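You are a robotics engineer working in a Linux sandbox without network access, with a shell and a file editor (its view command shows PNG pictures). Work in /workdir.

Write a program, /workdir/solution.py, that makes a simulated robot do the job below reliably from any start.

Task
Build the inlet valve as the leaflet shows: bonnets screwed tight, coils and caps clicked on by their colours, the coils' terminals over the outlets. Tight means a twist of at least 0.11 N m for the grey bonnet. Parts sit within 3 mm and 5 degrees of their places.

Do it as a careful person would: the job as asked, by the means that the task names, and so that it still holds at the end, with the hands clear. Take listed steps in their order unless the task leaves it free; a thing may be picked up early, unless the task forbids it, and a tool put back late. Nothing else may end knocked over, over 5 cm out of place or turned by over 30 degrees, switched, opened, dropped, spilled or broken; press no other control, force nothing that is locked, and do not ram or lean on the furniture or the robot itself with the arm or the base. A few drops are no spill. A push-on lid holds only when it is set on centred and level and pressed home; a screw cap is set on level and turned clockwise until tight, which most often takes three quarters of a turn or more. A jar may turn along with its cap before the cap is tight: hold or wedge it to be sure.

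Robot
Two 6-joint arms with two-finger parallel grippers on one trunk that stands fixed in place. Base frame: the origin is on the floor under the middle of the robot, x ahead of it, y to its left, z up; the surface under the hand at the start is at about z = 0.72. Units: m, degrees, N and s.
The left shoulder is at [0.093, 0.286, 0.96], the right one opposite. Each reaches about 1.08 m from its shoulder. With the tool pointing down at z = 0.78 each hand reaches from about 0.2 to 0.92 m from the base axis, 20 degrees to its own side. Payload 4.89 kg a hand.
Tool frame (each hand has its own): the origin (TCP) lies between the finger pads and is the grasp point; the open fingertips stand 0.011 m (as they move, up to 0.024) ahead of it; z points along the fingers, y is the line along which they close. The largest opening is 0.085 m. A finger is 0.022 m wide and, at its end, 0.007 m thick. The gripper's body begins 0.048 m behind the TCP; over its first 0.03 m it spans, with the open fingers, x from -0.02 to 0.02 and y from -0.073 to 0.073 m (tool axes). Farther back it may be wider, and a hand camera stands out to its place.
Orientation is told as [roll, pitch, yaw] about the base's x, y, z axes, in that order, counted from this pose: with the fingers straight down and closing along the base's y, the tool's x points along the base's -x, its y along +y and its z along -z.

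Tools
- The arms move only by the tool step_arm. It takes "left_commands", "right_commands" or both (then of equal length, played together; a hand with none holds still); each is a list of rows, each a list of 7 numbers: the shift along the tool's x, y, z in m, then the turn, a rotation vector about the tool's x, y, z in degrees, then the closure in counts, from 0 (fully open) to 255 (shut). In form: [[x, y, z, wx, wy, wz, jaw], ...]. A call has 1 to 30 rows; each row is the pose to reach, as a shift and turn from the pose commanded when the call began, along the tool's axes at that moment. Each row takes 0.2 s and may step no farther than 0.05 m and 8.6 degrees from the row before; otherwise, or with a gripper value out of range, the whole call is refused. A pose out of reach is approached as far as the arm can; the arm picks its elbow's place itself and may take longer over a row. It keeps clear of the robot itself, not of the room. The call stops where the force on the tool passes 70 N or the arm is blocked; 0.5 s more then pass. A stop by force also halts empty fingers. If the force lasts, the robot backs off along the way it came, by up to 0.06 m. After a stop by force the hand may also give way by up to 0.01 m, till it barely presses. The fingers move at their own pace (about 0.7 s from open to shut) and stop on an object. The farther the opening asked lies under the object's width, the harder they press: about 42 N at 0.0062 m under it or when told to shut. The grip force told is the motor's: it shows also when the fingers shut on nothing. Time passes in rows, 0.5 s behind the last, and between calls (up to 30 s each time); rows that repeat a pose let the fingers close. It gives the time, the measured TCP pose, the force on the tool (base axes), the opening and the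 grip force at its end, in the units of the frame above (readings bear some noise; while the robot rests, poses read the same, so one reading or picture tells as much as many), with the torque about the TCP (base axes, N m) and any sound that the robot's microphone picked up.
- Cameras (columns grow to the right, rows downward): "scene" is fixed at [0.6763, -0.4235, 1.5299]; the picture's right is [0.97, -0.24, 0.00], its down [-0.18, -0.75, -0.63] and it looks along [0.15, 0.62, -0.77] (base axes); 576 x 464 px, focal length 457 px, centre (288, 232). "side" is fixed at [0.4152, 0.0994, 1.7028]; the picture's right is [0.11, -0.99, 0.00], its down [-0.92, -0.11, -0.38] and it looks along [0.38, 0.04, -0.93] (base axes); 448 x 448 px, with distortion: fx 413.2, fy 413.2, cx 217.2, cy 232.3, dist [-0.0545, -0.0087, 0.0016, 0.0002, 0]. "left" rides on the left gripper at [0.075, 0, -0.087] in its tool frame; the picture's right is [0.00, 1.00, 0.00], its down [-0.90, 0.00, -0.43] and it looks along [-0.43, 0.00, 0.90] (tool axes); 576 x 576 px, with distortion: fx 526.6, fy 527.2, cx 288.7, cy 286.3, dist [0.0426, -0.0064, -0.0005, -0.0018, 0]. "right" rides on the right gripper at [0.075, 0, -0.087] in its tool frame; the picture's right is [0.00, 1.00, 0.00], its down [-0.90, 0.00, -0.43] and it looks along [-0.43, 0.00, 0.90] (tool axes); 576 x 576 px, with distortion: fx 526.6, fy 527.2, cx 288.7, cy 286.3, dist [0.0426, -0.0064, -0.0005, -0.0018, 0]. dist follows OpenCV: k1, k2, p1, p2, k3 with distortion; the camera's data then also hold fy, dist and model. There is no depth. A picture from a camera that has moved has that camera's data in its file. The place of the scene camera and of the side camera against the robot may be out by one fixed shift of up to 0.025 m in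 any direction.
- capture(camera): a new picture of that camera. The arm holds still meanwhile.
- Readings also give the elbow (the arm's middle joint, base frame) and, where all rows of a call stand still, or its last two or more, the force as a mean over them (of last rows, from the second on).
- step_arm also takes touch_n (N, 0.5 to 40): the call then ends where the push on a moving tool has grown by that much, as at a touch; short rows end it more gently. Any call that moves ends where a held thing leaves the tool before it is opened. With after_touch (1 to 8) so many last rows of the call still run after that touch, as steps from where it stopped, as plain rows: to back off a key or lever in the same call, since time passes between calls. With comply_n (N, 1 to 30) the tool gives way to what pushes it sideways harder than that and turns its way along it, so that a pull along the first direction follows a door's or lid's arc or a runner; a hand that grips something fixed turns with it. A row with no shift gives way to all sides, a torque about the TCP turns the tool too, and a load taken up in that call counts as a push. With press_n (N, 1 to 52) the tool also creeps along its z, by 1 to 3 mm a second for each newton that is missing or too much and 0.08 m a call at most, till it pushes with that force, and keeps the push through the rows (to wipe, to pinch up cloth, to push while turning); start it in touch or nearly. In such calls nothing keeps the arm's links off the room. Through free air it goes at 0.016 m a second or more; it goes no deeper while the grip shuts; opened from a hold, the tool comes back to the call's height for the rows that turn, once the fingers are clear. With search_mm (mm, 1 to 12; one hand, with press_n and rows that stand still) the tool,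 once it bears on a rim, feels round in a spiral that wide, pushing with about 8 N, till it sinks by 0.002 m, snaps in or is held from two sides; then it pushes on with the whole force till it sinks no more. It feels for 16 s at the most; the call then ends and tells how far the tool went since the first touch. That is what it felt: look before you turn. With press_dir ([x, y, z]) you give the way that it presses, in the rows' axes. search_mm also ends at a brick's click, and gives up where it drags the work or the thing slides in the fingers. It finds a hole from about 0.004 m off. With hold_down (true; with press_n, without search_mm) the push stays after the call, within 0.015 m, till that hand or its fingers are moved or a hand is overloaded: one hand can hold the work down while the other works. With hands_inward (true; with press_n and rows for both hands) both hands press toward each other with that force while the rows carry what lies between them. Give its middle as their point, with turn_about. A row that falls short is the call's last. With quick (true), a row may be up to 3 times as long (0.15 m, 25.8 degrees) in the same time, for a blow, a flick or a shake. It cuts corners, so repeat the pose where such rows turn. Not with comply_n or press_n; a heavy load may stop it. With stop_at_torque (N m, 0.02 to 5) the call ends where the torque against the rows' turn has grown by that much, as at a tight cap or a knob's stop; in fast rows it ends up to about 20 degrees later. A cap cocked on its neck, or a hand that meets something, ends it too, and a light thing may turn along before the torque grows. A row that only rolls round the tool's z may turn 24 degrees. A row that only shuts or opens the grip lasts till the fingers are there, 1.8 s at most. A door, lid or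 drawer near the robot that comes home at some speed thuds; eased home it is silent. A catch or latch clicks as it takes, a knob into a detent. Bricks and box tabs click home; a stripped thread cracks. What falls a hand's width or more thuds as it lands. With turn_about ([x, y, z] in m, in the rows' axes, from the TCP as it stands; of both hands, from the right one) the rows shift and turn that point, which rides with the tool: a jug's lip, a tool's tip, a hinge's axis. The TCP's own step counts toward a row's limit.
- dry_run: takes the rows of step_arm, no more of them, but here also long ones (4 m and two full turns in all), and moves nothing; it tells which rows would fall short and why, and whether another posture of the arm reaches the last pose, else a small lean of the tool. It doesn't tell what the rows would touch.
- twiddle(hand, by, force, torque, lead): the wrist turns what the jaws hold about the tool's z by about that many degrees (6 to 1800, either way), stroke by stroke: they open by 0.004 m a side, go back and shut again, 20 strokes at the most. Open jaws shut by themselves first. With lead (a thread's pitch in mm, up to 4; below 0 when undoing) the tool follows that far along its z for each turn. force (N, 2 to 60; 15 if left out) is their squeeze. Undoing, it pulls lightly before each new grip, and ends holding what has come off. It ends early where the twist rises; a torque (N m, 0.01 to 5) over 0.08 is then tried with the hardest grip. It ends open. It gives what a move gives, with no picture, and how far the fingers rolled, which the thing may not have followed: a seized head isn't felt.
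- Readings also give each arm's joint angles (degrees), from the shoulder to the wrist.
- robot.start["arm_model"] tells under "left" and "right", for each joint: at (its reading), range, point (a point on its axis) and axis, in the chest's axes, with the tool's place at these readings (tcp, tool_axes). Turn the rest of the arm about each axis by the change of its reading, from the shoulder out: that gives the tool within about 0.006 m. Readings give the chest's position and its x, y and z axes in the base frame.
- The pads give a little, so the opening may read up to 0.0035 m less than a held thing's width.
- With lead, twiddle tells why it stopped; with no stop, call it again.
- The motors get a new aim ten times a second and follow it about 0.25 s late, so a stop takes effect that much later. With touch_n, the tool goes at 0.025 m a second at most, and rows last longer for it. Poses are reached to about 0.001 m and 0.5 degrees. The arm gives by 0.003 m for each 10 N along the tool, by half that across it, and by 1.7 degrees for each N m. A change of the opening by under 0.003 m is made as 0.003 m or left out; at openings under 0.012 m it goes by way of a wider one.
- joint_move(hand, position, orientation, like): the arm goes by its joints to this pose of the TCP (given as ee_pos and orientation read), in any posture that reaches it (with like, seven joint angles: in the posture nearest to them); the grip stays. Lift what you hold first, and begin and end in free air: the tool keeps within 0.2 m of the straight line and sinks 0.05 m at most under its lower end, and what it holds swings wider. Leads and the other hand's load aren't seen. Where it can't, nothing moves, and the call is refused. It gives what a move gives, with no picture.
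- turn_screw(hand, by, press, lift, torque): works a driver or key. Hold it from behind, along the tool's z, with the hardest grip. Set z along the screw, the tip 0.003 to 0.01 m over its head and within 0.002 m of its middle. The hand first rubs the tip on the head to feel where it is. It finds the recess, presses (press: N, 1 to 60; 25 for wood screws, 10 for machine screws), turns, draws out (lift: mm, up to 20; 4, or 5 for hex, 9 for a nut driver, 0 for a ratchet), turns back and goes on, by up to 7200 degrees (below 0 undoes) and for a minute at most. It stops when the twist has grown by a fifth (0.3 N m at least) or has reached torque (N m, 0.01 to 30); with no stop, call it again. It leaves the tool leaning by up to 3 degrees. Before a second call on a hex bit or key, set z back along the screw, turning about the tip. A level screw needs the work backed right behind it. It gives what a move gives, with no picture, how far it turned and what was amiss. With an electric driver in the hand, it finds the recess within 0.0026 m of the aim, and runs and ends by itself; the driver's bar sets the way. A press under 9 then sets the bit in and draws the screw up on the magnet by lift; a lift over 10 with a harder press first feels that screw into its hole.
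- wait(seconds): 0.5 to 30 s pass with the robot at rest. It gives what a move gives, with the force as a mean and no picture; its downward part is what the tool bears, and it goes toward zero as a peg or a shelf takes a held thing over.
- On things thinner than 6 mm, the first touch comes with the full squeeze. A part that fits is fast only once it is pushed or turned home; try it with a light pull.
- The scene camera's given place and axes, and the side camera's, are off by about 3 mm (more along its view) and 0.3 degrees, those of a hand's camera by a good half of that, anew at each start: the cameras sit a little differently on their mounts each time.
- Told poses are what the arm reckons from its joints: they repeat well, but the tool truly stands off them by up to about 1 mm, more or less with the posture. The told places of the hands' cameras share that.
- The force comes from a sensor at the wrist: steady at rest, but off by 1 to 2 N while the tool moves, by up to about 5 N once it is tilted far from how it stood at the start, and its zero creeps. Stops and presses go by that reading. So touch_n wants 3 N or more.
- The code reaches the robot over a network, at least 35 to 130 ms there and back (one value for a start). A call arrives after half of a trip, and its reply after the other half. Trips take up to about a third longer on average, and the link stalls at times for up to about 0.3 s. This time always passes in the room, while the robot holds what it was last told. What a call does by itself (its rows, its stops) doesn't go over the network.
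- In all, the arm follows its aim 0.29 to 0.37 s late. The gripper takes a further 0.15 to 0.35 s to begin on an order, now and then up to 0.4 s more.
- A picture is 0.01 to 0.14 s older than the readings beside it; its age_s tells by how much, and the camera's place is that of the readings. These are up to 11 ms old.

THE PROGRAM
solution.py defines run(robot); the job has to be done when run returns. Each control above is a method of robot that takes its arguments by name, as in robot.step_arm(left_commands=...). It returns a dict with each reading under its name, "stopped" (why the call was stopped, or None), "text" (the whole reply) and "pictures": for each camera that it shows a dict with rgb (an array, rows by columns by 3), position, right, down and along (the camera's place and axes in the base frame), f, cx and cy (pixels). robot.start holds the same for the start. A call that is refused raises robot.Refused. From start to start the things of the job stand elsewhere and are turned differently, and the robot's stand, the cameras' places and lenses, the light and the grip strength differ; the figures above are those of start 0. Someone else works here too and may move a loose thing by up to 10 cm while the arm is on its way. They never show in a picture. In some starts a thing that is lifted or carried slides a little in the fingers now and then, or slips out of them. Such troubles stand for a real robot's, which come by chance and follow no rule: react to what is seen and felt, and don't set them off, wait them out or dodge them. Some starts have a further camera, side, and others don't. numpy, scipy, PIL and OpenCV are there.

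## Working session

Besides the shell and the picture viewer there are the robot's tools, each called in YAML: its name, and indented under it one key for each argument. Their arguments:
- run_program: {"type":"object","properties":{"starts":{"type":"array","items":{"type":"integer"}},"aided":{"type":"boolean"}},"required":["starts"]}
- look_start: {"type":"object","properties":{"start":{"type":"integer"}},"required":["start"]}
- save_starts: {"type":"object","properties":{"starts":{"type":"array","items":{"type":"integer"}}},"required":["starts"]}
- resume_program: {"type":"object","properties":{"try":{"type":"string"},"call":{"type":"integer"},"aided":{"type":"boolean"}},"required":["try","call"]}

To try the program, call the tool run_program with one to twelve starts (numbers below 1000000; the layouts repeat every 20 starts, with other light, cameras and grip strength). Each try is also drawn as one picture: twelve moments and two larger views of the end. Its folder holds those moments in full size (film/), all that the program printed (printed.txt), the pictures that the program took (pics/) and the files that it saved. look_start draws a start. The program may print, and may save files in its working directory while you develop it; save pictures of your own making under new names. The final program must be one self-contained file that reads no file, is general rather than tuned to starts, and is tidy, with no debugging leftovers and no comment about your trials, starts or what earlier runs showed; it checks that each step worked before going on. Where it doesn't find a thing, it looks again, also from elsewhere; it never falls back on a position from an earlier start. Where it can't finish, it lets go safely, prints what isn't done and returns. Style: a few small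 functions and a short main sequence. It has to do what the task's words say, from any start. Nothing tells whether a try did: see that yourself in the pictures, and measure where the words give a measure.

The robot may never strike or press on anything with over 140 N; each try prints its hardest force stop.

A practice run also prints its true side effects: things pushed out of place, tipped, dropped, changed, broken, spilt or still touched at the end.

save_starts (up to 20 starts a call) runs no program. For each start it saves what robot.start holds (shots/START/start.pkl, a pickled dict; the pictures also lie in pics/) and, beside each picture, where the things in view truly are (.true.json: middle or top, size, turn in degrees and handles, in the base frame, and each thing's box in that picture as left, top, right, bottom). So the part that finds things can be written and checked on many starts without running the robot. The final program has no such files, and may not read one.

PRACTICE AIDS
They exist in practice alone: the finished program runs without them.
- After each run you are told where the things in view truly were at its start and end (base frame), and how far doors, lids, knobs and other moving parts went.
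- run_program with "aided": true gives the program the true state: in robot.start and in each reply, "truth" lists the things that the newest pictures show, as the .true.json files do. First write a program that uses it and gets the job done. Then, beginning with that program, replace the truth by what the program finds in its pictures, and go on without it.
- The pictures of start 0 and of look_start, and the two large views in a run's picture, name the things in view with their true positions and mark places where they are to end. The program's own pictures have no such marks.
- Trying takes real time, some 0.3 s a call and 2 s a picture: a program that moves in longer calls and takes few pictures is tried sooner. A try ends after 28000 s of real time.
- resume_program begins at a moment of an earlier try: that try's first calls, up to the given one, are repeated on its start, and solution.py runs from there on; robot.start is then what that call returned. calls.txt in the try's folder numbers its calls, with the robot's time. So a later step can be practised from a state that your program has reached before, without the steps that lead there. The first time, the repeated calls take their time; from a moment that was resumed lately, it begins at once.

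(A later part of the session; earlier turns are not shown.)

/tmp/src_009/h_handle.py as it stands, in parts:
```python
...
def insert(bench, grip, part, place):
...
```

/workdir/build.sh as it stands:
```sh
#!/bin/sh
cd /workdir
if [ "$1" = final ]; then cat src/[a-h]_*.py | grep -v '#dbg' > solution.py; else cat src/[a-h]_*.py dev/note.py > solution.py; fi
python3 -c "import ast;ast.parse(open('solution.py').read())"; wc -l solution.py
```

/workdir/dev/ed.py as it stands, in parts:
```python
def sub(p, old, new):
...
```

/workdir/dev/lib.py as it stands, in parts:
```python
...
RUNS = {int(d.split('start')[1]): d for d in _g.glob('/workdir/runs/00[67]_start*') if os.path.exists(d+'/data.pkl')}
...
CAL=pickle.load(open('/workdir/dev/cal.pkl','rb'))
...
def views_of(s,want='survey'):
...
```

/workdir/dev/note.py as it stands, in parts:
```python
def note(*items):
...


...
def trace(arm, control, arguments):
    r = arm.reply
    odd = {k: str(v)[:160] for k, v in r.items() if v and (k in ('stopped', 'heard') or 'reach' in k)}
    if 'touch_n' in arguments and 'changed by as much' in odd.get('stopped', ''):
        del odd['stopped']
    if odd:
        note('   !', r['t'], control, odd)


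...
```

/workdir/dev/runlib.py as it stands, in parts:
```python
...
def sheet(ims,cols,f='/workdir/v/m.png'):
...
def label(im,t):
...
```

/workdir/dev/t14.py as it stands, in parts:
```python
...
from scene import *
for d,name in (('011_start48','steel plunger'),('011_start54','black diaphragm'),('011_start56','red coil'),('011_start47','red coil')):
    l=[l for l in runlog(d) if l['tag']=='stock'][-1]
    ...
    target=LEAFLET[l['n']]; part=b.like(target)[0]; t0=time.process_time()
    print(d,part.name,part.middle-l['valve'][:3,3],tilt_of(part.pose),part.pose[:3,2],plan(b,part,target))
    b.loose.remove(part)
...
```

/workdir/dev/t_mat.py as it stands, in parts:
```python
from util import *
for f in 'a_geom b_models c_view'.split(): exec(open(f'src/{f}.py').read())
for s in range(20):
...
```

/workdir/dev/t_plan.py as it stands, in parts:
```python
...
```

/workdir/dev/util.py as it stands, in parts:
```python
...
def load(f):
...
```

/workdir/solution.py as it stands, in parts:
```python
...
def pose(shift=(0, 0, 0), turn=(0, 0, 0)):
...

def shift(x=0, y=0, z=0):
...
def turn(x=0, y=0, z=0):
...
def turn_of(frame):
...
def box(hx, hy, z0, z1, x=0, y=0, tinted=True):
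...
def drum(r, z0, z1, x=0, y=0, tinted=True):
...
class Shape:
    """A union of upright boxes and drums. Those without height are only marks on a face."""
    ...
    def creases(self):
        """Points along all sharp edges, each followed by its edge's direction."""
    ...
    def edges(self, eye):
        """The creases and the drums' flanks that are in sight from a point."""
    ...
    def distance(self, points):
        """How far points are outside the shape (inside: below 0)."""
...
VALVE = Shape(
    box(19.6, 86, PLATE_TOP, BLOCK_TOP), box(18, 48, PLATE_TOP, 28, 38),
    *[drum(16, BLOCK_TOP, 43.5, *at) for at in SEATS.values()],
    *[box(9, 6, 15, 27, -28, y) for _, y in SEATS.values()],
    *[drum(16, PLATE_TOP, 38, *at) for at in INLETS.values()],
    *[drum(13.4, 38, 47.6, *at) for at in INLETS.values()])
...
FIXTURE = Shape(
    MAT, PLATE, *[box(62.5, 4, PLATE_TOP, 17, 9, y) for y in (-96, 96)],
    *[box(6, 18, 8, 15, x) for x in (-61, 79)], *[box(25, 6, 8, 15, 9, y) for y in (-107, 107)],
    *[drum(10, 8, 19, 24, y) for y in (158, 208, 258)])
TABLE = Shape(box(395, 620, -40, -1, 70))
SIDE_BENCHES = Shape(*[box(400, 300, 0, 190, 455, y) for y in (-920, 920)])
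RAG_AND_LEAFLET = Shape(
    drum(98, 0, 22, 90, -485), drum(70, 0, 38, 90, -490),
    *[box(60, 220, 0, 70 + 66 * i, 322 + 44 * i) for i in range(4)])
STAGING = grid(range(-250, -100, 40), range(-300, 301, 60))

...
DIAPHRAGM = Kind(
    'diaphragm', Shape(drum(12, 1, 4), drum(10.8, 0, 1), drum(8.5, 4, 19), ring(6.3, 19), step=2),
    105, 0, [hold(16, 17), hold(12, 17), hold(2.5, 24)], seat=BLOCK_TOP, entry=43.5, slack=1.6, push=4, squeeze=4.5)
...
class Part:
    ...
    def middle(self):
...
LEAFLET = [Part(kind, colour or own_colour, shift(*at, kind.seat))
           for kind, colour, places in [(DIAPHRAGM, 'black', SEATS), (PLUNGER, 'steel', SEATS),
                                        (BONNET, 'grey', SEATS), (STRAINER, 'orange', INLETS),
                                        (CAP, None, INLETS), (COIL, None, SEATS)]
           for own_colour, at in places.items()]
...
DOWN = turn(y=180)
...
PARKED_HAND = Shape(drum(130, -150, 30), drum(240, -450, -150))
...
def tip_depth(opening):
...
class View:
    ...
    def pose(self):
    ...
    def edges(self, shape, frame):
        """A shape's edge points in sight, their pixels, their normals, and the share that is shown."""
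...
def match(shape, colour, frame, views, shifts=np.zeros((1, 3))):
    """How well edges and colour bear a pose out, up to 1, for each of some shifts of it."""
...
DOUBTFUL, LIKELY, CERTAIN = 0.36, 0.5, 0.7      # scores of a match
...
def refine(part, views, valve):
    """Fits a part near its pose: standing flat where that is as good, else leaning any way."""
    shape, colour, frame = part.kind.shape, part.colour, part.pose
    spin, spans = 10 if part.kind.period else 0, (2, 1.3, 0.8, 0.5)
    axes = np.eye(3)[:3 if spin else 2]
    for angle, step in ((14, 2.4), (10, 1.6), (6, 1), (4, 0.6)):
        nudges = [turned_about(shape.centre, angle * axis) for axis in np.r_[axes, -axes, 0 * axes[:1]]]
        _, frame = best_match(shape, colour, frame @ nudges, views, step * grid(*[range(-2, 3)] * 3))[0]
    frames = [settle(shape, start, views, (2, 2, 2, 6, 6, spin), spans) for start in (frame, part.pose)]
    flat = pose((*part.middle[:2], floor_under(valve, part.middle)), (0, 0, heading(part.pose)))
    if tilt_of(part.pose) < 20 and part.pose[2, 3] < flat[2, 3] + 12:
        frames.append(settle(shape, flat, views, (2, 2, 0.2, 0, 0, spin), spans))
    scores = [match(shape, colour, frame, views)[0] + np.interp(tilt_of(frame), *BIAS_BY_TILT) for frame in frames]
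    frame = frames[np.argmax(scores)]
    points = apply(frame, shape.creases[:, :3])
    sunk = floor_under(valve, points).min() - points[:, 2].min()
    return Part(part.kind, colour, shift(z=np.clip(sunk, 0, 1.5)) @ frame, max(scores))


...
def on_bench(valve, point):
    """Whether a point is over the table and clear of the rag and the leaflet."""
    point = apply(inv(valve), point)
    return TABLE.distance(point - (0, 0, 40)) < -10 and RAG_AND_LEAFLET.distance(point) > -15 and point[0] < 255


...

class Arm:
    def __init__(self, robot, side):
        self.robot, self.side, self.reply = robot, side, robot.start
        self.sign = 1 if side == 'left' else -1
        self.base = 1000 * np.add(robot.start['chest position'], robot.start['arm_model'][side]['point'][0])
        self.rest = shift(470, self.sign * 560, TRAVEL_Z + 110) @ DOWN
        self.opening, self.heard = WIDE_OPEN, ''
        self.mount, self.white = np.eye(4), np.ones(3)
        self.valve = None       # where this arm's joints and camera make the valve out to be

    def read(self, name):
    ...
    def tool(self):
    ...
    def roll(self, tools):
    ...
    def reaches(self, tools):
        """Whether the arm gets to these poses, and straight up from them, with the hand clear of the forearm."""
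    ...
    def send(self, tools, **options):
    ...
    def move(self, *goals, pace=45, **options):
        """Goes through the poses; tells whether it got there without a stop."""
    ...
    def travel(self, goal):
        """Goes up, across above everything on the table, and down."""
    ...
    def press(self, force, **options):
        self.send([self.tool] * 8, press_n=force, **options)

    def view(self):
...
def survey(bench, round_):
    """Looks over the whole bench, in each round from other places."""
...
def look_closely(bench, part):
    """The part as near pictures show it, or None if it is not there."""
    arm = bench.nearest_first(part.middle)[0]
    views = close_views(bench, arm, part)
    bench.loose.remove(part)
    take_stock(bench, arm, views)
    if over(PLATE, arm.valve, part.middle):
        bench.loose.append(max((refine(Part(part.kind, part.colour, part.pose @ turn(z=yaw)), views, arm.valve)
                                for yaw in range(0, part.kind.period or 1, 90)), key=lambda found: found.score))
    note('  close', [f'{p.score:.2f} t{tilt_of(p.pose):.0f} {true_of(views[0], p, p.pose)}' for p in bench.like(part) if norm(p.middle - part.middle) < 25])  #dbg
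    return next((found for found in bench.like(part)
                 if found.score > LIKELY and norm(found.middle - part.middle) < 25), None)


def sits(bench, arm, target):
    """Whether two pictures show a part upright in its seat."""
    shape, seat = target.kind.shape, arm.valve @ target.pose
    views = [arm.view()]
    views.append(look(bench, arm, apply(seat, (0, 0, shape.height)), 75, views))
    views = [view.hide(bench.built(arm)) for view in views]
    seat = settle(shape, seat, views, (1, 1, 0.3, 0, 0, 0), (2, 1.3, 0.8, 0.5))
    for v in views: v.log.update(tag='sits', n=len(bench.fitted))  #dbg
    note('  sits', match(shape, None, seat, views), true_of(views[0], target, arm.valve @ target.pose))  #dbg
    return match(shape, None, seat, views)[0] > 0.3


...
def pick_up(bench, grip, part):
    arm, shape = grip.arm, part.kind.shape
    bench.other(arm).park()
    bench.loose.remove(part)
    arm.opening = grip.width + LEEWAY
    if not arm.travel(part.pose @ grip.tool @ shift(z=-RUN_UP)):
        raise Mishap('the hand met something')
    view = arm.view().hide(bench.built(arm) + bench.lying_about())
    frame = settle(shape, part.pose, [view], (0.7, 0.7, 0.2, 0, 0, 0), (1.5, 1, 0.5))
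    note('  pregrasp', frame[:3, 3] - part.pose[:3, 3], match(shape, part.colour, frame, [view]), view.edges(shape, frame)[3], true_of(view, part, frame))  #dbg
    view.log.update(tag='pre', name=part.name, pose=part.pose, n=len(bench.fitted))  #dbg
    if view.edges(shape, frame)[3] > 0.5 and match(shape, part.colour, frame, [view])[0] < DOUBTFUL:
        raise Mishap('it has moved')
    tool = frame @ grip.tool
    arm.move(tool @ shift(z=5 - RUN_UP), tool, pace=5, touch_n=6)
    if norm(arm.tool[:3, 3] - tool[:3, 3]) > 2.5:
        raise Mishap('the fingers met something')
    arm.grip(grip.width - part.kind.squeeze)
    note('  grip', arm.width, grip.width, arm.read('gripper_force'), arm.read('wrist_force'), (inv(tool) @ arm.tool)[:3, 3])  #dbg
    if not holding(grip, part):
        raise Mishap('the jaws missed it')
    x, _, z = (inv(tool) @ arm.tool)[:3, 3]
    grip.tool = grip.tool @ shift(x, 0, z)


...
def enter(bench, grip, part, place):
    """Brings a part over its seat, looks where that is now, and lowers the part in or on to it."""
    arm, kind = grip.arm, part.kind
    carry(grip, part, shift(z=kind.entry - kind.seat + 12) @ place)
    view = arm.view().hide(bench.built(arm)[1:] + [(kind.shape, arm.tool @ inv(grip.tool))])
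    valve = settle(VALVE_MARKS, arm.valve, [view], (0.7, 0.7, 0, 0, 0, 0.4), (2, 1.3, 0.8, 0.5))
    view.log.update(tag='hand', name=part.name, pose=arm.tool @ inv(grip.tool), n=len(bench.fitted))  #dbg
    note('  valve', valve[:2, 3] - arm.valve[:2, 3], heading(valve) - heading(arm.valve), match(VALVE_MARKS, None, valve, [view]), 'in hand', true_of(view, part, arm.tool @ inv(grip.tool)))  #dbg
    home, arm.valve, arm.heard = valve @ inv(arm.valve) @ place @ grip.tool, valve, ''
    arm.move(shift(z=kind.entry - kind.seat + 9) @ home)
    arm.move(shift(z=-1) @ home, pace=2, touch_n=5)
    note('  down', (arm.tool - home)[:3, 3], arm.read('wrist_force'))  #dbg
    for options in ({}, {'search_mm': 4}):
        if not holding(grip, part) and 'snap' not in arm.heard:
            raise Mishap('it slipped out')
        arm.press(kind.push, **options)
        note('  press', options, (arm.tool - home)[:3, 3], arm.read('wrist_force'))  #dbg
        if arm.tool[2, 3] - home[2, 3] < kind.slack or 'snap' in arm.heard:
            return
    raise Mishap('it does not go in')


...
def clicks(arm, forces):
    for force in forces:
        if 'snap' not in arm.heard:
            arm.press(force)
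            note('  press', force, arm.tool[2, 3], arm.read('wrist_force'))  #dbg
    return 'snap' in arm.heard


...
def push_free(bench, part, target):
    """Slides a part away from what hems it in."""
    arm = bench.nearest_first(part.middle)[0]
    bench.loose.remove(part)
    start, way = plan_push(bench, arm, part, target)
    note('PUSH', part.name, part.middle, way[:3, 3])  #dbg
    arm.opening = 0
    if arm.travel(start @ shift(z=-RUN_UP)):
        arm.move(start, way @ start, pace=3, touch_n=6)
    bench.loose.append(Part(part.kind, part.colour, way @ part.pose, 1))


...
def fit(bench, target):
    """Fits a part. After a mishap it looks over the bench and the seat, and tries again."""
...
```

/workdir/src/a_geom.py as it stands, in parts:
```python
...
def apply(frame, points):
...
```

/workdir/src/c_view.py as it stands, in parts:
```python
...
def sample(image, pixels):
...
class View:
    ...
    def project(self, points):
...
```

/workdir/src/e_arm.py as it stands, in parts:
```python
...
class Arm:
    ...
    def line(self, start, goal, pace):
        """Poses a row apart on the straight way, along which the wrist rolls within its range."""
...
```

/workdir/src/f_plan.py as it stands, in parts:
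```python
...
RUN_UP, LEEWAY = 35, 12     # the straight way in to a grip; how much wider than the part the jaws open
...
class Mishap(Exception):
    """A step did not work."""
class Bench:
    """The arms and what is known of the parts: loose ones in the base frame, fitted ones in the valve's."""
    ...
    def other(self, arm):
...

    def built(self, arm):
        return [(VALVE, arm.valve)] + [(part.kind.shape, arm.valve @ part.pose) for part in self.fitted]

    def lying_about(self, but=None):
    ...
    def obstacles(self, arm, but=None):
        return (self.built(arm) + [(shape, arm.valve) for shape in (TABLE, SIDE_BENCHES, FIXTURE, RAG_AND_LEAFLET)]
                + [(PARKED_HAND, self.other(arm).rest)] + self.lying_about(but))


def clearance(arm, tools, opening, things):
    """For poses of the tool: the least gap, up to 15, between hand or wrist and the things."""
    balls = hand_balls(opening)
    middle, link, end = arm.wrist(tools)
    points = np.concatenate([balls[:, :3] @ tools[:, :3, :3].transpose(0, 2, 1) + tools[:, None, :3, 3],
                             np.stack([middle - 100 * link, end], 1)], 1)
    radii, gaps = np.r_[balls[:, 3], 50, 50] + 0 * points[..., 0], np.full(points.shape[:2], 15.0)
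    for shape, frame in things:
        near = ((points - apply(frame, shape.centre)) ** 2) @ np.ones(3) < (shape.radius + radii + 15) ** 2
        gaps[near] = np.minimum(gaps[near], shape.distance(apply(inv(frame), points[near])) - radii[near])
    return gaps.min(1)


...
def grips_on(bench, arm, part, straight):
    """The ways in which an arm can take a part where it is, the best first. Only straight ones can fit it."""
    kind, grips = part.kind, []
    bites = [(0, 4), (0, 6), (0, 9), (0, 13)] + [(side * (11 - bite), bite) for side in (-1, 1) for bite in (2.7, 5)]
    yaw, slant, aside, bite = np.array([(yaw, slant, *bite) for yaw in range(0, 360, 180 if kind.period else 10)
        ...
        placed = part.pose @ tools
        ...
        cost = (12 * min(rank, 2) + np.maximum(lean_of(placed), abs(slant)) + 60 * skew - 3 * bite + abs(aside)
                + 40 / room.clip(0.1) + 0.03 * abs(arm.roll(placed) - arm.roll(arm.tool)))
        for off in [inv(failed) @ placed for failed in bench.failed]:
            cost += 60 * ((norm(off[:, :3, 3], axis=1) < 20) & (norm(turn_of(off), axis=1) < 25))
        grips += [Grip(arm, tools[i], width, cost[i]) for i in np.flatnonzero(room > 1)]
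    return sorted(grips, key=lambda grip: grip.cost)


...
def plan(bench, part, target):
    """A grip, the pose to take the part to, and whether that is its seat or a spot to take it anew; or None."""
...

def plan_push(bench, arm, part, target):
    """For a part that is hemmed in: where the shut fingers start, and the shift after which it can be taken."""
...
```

resume_program:
  try: "012_start77"
  call: 403

```text
start 77: the program ran to its end; ended at 1320 s after 20 calls; force stops 0; side effects: none; picture: runs/016_start77/film.png
truly, at the start (base frame, m): black diaphragm middle [0.618, 0.139, 0.729], turned -151.0 degrees; steel plunger middle [0.663, 0.196, 0.735], turned 10.0 degrees; black diaphragm middle [0.778, 0.431, 0.729], turned 100.0 degrees; steel plunger middle [0.678, 0.286, 0.743], turned -171.0 degrees; black diaphragm middle [0.655, 0.413, 0.729], turned 167.0 degrees; steel plunger middle [0.614, 0.285, 0.735], turned 150.0 degrees; orange inlet strainer middle [0.627, -0.178, 0.733], turned 144.0 degrees; orange inlet strainer middle [0.594, -0.271, 0.733], turned -71.0 degrees; grey bonnet middle [0.885, 0.066, 0.742], turned 54.0 degrees; red coil middle [0.817, -0.259, 0.741], turned -52.0 degrees; grey bonnet middle [0.838, 0.262, 0.754], turned -90.0 degrees; yellow coil middle [0.902, -0.072, 0.741], turned 41.0 degrees; grey bonnet middle [0.832, 0.334, 0.754], turned -90.0 degrees; blue coil middle [0.841, -0.162, 0.741], turned -90.0 degrees; red inlet cap middle [0.611, -0.082, 0.734], turned -110.0 degrees; blue inlet cap middle [0.725, -0.085, 0.742], turned 174.0 degrees
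truly, at the end (base frame, m): black diaphragm middle [0.741, 0.114, 0.765], turned -30.0 degrees; steel plunger middle [0.742, 0.114, 0.78], turned -113.0 degrees; black diaphragm middle [0.74, -0.014, 0.765], turned -168.0 degrees; steel plunger middle [0.74, -0.014, 0.78], turned -66.0 degrees; black diaphragm middle [0.741, 0.05, 0.765], turned -87.0 degrees; steel plunger middle [0.741, 0.05, 0.78], turned 30.0 degrees; orange inlet strainer middle [0.792, 0.018, 0.767], turned -90.0 degrees; orange inlet strainer middle [0.793, 0.082, 0.767], turned -91.0 degrees; grey bonnet middle [0.74, -0.013, 0.782], turned -132.0 degrees; red coil middle [0.734, 0.115, 0.793], turned -90.0 degrees; grey bonnet middle [0.741, 0.051, 0.782], turned 22.0 degrees; yellow coil middle [0.902, -0.072, 0.741], turned 41.0 degrees; grey bonnet middle [0.741, 0.115, 0.782], turned 26.0 degrees; blue coil middle [0.841, -0.162, 0.741], turned -90.0 degrees; red inlet cap middle [0.793, 0.082, 0.772], turned 144.0 degrees; blue inlet cap middle [0.793, 0.018, 0.772], turned -66.0 degrees
 of: [140.0, -200.0]"]
opened 1287.7 [740.2 115.4 808.5] 49.6 [0.5 0.5 0.2] ["right joints allow a turn about the tool's z of: [140.0, -200.0]"]
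still 1289.1 [740.2 115.3 808.5] 49.6 [-0.1  0.3  0.3] ["right joints allow a turn about the tool's z of: [140.0, -200.0]"]
up 1290.7 [740.  115.1 827.3] 49.6 [ 0.5  0.6 -0.4] ["right joints allow a turn about the tool's z of: [140.0, -200.0]"]
wait 1292.4 [740.  115.1 827.3] 49.6 [0.3 1.  0.1] []
up 1294.0 [739.8 115.  862.3] 49.6 [ 0.1  1.1 -0.7] ["right joints allow a turn about the tool's z of: [140.0, -200.0]"]
shut 1295.6 [739.9 115.  862.4] 19.5 [ 0.6  1.1 -0.1] ["right joints allow a turn about the tool's z of: [140.0, -200.0]"]
over 1296.9 [739.9 115.2 838.2] 19.5 [-0.1  0.9  0.1] ["right joints allow a turn about the tool's z of: [140.0, -200.0]"]
touch 1299.0 [740.  115.6 831.3] 19.5 [0.5 0.5 1.1] ["right joints allow a turn about the tool's z of: [140.0, -200.0]", "stopped in row 8 (right hand): the force on the tool changed by as much as was asked; the commanded pose now lies on the row's line, as far along as the tool got"]
press 1301.5 [739.9 115.7 829.7] 20.8 [-6.3 -3.1 35.4] ["right joints allow a turn about the tool's z of: [140.0, -200.0]", 'heard: snap']
opened 1304.0 [740.1 115.7 830. ] 49.6 [ 0.3  0.6 -0.2] ["right joints allow a turn about the tool's z of: [140.0, -200.0]"]
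wait 1305.6 [740.1 115.7 830. ] 49.6 [ 0.3  0.4 -0.3] []
up 1307.2 [739.8 115.5 845.2] 49.6 [-0.2  1.2 -0.3] ["right joints allow a turn about the tool's z of: [140.0, -200.0]"]
wait 1308.9 [739.8 115.5 845.1] 49.6 [-0.4  1.1 -0.4] []
shut 1310.7 [739.8 115.5 845.1] 19.5 [ 0.   1.6 -0.2] ["right joints allow a turn about the tool's z of: [140.0, -200.0]"]
over 1311.9 [739.8 115.4 839.1] 19.5 [ 0.6  0.7 -0.5] ["right joints allow a turn about the tool's z of: [140.0, -200.0]"]
touch 1314.2 [740.  114.5 829.9] 19.5 [ 0.2 -0.3  1.6] ["right joints allow a turn about the tool's z of: [140.0, -200.0]", "stopped in row 8 (right hand): the force on the tool changed by as much as was asked; the commanded pose now lies on the row's line, as far along as the tool got"]
press 1316.7 [740.  115.  829.8] 20.3 [-5.6 -3.6 35.2] ["right joints allow a turn about the tool's z of: [140.0, -200.0]"]
still 1318.1 [740.  115.  829.8] 20.3 [-5.3 -3.2 35.3] ["right joints allow a turn about the tool's z of: [140.0, -200.0]"]
up 1319.7 [740.  114.7 844.1] 19.5 [ 0.5  0.1 -1. ] ["right joints allow a turn about the tool's z of: [140.0, -200.0]"]
```

```bash
cd /workdir && grep -h -o "'heard': '[^']*'" runs/01[12]_*/notes.txt | sort | uniq -c; cat > dev/t18.py <<'E'
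from runlib import *
ims=[]
for s in sorted(RUNS)[:14:4]:
    va=CAL[s,'right'][1]; c=apply(va,(85,-480,0))
    vs=sorted([v for v in views_of(s) if v.side=='right'],key=lambda v:norm(v.project(c)-288))
    v=vs[0]
    for z in (8,):
        X,Y=np.meshgrid(np.arange(215,-45,-.5),np.arange(-340,-600,-.5),indexing='ij')
        im=np.ascontiguousarray(np.uint8(sample(v.rgb,v.project(apply(va,np.stack([X,Y,0*X+z],-1)))))[:,:,::-1])
        px=lambda x,y:(int((-340-y)*2),int((215-x)*2))
        for x in range(0,201,50): cv2.line(im,px(x,-340),px(x,-600),(90,90,90)); cv2.putText(im,str(x),px(x,-342),0,.4,(255,255,255))
        for y in range(-550,-349,50): cv2.line(im,px(215,y),px(-45,y),(90,90,90)); cv2.putText(im,str(y),px(-40,y),0,.4,(255,255,255))
        cv2.circle(im,px(90,-485),196,(255,0,255)); cv2.circle(im,px(90,-490),140,(255,0,255))
        for p in ((29,-408),(139,-386),(120,-369),(71,-367)): cv2.circle(im,px(*p),19,(0,0,255),2)
        ims.append(label(im,str(apply(inv(va),v.eye).round())))
sheet(ims,4)
E
export OMP_NUM_THREADS=1 OPENBLAS_NUM_THREADS=1; python3 dev/t18.py
```

```text
     67 'heard': 'snap'
     40 'heard': 'thud'
      2 'heard': 'thud, thud'
```

View /workdir/v/m.png

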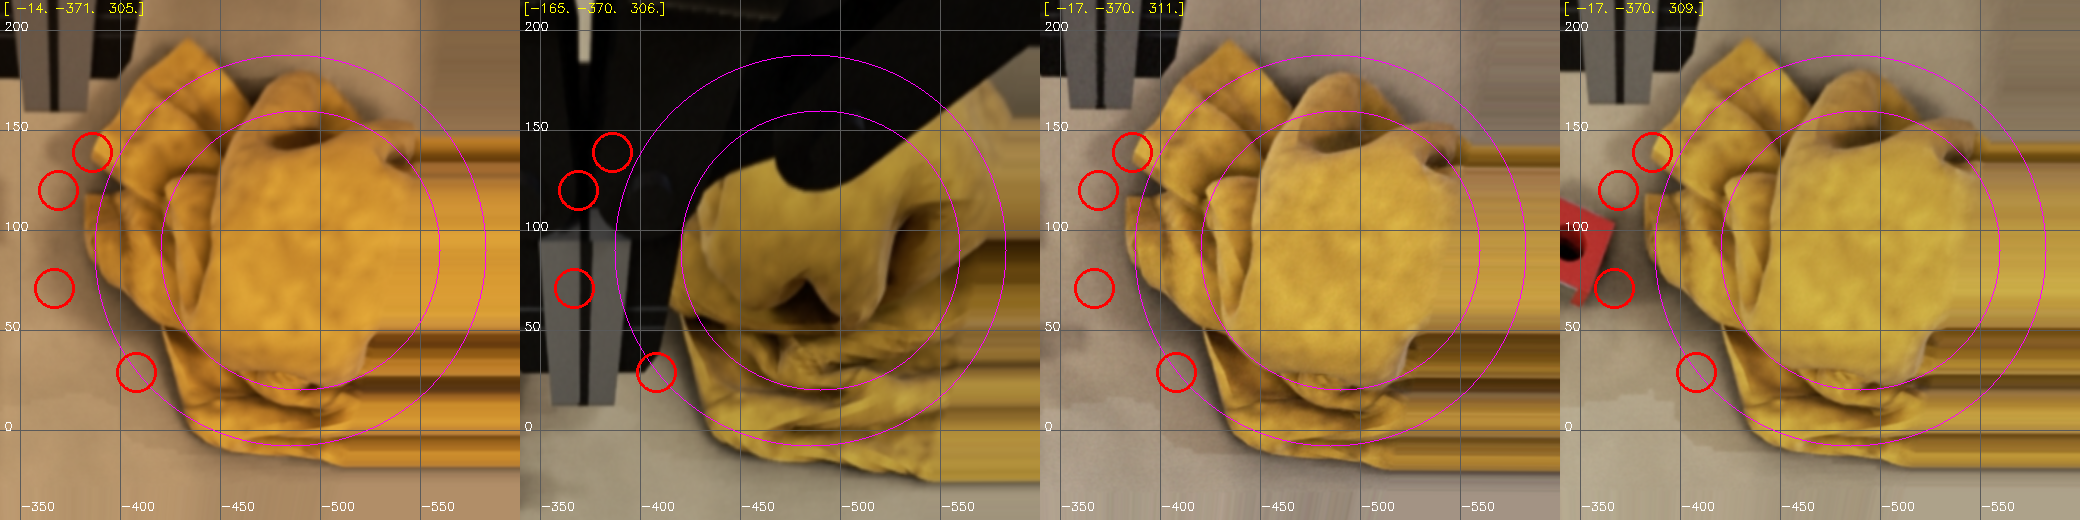

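```bash
cd /workdir && python3 - <<'E'
import sys; sys.path.insert(0,'dev')
from ed import sub
sub('e_arm','''        self.send([self.tool] * 8, press_n=force, **options)
''','''        """Pushes along the tool with that force, then eases off."""
        self.send([self.tool] * 8, press_n=force, **options)
        push = -self.read('wrist_force') @ self.tool[:3, 2]
        note('  press', force, options, push, self.tool[2, 3])  #dbg
        if push > 3:
            self.send([self.tool @ shift(z=-GIVE * (push - 2))] * 2)
''')
sub('e_arm','''class Arm:
''','''GIVE = 0.57     # mm by which the commanded pose lies beyond the tool for each N that it pushes with


class Arm:
''')
sub('f_plan','np.r_[balls[:, 3], 50, 50]','np.r_[balls[:, 3], 76, 76]')
sub('b_models','''RAG_AND_LEAFLET = Shape(
    drum(98, 0, 22, 90, -485), drum(70, 0, 38, 90, -490),
    *[box(60, 220, 0, 70 + 66 * i, 322 + 44 * i) for i in range(4)])
''','''RAG = Shape(drum(98, 0, 22, 90, -485), drum(70, 0, 38, 90, -490))
LEAFLET_STAND = Shape(*[box(60, 220, 0, 70 + 66 * i, 322 + 44 * i) for i in range(4)])
''')
sub('d_find','RAG_AND_LEAFLET.distance(point) > -15','RAG.distance(point) > -15')
sub('f_plan','''        return (self.built(arm) + [(shape, arm.valve) for shape in (TABLE, SIDE_BENCHES, FIXTURE, RAG_AND_LEAFLET)]
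                + [(PARKED_HAND, self.other(arm).rest)] + self.lying_about(but))''','''        room = [(shape, arm.valve) for shape in (TABLE, SIDE_BENCHES, FIXTURE, LEAFLET_STAND, RAG)]
        return room + self.built(arm) + self.lying_about(but) + [(PARKED_HAND, self.other(arm).rest)]''')
s=open('src/f_plan.py').read()
sub('f_plan',s[s.index('def plan_push'):],'''def strokes(arm, part, yaw, length):
    """Ways in which the shut fingers can slide a part so far in that direction, as rows of the tool's poses."""
    shape, way = part.kind.shape, turn(z=yaw)[:3, 0]
    foot = apply(part.pose, shape.creases[:, :3])[:, 2].min()
    for height, spin in product(foot + tip_depth(0) + (3, 11), range(0, 360, 90)):
        tools = np.array([pose((*part.middle[:2], height) + along * way, (0, 0, yaw + spin)) @ DOWN
                          for along in range(-60, length, 2)])
        touch = np.argmax(clearance(arm, tools, 0, [(shape, part.pose)]) < 1)
        if touch and arm.reaches(tools).all():
            yield tools[touch - 1:touch + length // 2 + 1]


def plan_push(bench, arm, part, target):
    """For a part that is hemmed in: where the shut fingers start, and the shift after which it can be taken.

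    They may brush the rag, but as little as can be."""
    things, pushes = bench.obstacles(arm), []
    hard = [(shape, frame) for shape, frame in things if shape is not RAG]
    points = apply(part.pose, part.kind.shape.creases[:, :3]) + (0, 0, 2)
    for length, yaw in product((30, 50, 80), range(0, 360, 15)):
        way = length * turn(z=yaw)[:3, 0]
        swept = points + np.linspace(0, way, 16)[:, None]
        gaps = np.array([shape.distance(apply(inv(frame), swept)).min(1) for shape, frame in things])
        if (gaps > gaps[:, :1].clip(max=0) - 0.5).all():
            pushes += [(length - 5 * clearance(arm, tools, 0, things).min() + bench.doubts(tools)[0], tools[0], way)
                       for tools in strokes(arm, part, yaw, length) if clearance(arm, tools, 0, hard).min() > 1]
    for _, start, way in sorted(pushes, key=lambda push: push[0]):
        if plan(bench, Part(part.kind, part.colour, shift(*0.75 * way) @ part.pose), target):
            return start, shift(*way)
    raise Mishap('there is no way to take it')
''')
sub('f_plan','''                + 40 / room.clip(0.1) + 0.03 * abs(arm.roll(placed) - arm.roll(arm.tool)))
        for off in [inv(failed) @ placed for failed in bench.failed]:
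            cost += 60 * ((norm(off[:, :3, 3], axis=1) < 20) & (norm(turn_of(off), axis=1) < 25))
''','''                + 40 / room.clip(0.1) + 0.03 * abs(arm.roll(placed) - arm.roll(arm.tool)) + bench.doubts(placed))
''')
sub('f_plan','''    def built(self, arm):''','''    def doubts(self, tools):
        """A cost for each of some poses of the tool that is like one that did not work."""
        offs = [inv(failed) @ tools for failed in self.failed]
        return 60 * sum([(norm(off[:, :3, 3], axis=1) < 20) & (norm(turn_of(off), axis=1) < 25) for off in offs],
                        np.zeros(len(tools)))

    def built(self, arm):''')
sub('h_handle','''    if arm.travel(start @ shift(z=-RUN_UP)):
        arm.move(start, way @ start, pace=3, touch_n=6)
    bench.loose.append(Part(part.kind, part.colour, way @ part.pose, 1))
''','''    if not (arm.travel(start @ shift(z=-RUN_UP)) and arm.move(start, way @ start, pace=3, touch_n=6)):
        bench.failed.append(start)
        raise Mishap('the fingers met something')
    bench.loose.append(Part(part.kind, part.colour, way @ part.pose, 1))
''')
sub('h_handle','''    if view.edges(shape, frame)[3] > 0.5 and match(shape, part.colour, frame, [view])[0] < DOUBTFUL:
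''','''    score = max(match(shape, colour, frame, [view])[0] for colour in (part.colour, None))   # shadow dims colours
    if view.edges(shape, frame)[3] > 0.5 and score < 0.3:
''')
sub('h_handle',"note('  press', options, (arm.tool - home)[:3, 3], arm.read('wrist_force'))","note('  eased', (arm.tool - home)[:3, 3], arm.read('wrist_force'))")
sub('h_handle',"note('  press', force, arm.tool[2, 3], arm.read('wrist_force'))","note('  eased', arm.tool[2, 3], arm.read('wrist_force'))")
sub('d_find','''    return Part(part.kind, colour, shift(z=np.clip(sunk, 0, 1.5)) @ frame, max(scores))
''','''    in_valve = VALVE.distance(apply(inv(valve) @ frame, shape.centre)) < -4     # its collars look like caps
    return Part(part.kind, colour, shift(z=np.clip(sunk, 0, 1.5)) @ frame, 0 if in_valve else max(scores))
''')
sub('g_look','''        bench.loose.append(max((refine(Part(part.kind, part.colour, part.pose @ turn(z=yaw)), views, arm.valve)
                                for yaw in range(0, part.kind.period or 1, 90)), key=lambda found: found.score))
''','''        found = max((refine(Part(part.kind, part.colour, part.pose @ turn(z=yaw)), views, arm.valve)
                     for yaw in range(0, part.kind.period or 1, 90)), key=lambda found: found.score)
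        if found.score > DOUBTFUL:
            bench.loose.append(found)
''')
sub('g_look','''    return match(shape, None, seat, views)[0] > 0.3
''','''    return match(shape, None, seat, views)[0] > (0.45 if target.kind is DIAPHRAGM else 0.3)
''')
s=open('dev/note.py').read()
s=s.replace("if v and (k in ('stopped', 'heard') or 'reach' in k)}","if v and (k in ('stopped', 'heard') or 'reach' in k) or 'leant' in k or 'hardest' in k}")
open('dev/note.py','w').write(s)
E
cat > dev/mkresume.py <<'E'
"""mkresume.py RUN CALL : appends a run() that goes on from that call with the logged calibration"""
import sys,pickle,os
d='/workdir/runs/'+sys.argv[1]; t=float([l for l in open(d+'/calls.txt') if l.split()[0]==sys.argv[2]][0].split()[1])
L=pickle.load(open(d+'/log.pkl','rb')); n=[l['n'] for l in L if 'n' in l and l['t']>=t][0]
cal={l['side']:[l[k].tolist() for k in ('mount','white','valve')] for l in L if l['t']<=t and 'side' in l}
os.system('/workdir/build.sh')
open('/workdir/solution.py','a').write(f'''

def run(robot):
    robot.start.setdefault('arm_model', {{s: {{'point': [[0.06, g * 0.42, 0]]}} for s, g in (('left', 1), ('right', -1))}})
    bench = Bench(robot)
    for arm in bench.arms:
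        arm.mount, arm.white, arm.valve = map(np.array, {cal}[arm.side])
    bench.fitted = LEAFLET[:{n}]
    survey(bench, 0)
    for target in LEAFLET[{n}:{n+int(sys.argv[3])}]:
        fit(bench, target)
''')
print(t,n)
E
sed -i 's/RAG_AND_LEAFLET/RAG/g' dev/*.py; export OMP_NUM_THREADS=1 OPENBLAS_NUM_THREADS=1; sed -i "s/('011_start47','red coil')):/('011_start47','red coil'),('012_start73','orange strainer')):/; s/,plan(b,part,target))/,bool(plan(b,part,target)))/" dev/t14.py; (python3 dev/t_plan.py $(seq 0 19) > /tmp/a.txt 2>&1 &  python3 dev/t14.py; wait); grep -c FAIL /tmp/a.txt; grep -o '[0-9]*>[0-9]*)' /tmp/a.txt | sort | uniq -c | tr '\n' ' '; awk '$2>876 && $2<885' runs/012_start73/calls.txt
```

```text
011_start48 steel plunger [ 29.85 125.84  13.22] 91.64165498871698 [-1.   -0.08 -0.03] False
   [-24.     0.    29.71] [-1.  0. -0.] [30.  0.  0.] 1.369707037
011_start54 black diaphragm [ 47.34 210.13  18.19] 103.57868979257445 [-0.8  -0.55 -0.23] True
   [  0.   -26.    16.61] [-1.  0. -0.] [ 0. 30.  0.] 1.727926534
011_start56 red coil [  79.34 -244.46   21.2 ] 8.537736462515939e-07 [0. 0. 1.] False
   [ 25.98 -15.    21.6 ] [ 0.87 -0.5  -0.  ] [-25.98  15.     0.  ] 2.408145746
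011_start47 red coil [  71.13 -366.88   12.8 ] 0.0 [0. 0. 1.] False
   [44.   0.  21.6] [ 0.  1. -0.] [-30.   0.   0.] 1.043105271
012_start73 orange strainer [  27.41 -407.83    9.45] 92.90774796627144 [ 0.95  0.32 -0.05] False
   [ 10.   -17.32  17.65] [ 0.5  -0.87 -0.  ] [-15.    25.98   0.  ] 11.544437836
black diaphragm [174.  47.   0.]  r(t180>105 w24 65>10 x-1) l(t105>0 w17 65>40 x0) r(t0>0 w17 0>0 x0)
grey bonnet [174.  47.   0.]  r(t180>105 w38 65>10 x-1) l(t105>0 w16 55>50 x0) r(t0>0 w16 0>0 x0)
orange strainer [174.  47.   0.]  r(t180>90 w19 65>25 x-1) l(t90>0 w14 45>45 x0) r(t0>0 w4 0>0 x0)
red cap [174.  47.   0.]  r(t180>90 w33 65>25 x-1) l(t90>0 w33 45>45 x0) r(t0>0 w33 0>0 x0)
red coil [174.  47.   0.]  r(t180>90 w38 50>40 x-1) l(t90>0 w38 50>40 x0) r(t0>0 w38 0>0 x0)
red coil [-39.  84.  39.]  r(t90>90 w38 10>10 x-1) r(t90>0 w38 50>40 x0) r(t0>0 w38 0>0 x0)
red coil [ 38. 104. 104.]  r(t90>90 w27 10>10 x-0) l(t90>90 w27 25>65 x-1) r(t90>0 w38 50>40 x0) r(t0>0 w38 0>0 x0)
red coil [-86.  31. -31.]  r(t90>90 w27 25>65 x-1) l(t90>0 w38 50>40 x0) r(t0>0 w38 0>0 x0)
red coil [  0. -50.   0.]  r(t50>0 w38 50>0 x0)
red coil [  -0. -130.   -0.]  r(t130>180 w38 0>50 x-0) l(t180>90 w38 50>40 x-1) l(t90>0 w38 50>40 x0) r(t0>0 w38 0>0 x0)
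0
     10 0>0)       4 10>10)       1 15>15)       1 25>25)       2 30>30)       2 40>40)       1 40>45)       4 41>65)       1 43>45)       2 44>45)       1 45>45)       7 45>60)       1 46>45)       1 47>45)       2 48>45)       3 50>55)      20 55>50)       2 56>50)       1 57>60)       3 5>5)       2 65>40)       1 66>50) 269 877.5 s step_arm
270 879.0 s step_arm
271 880.5 s step_arm
```

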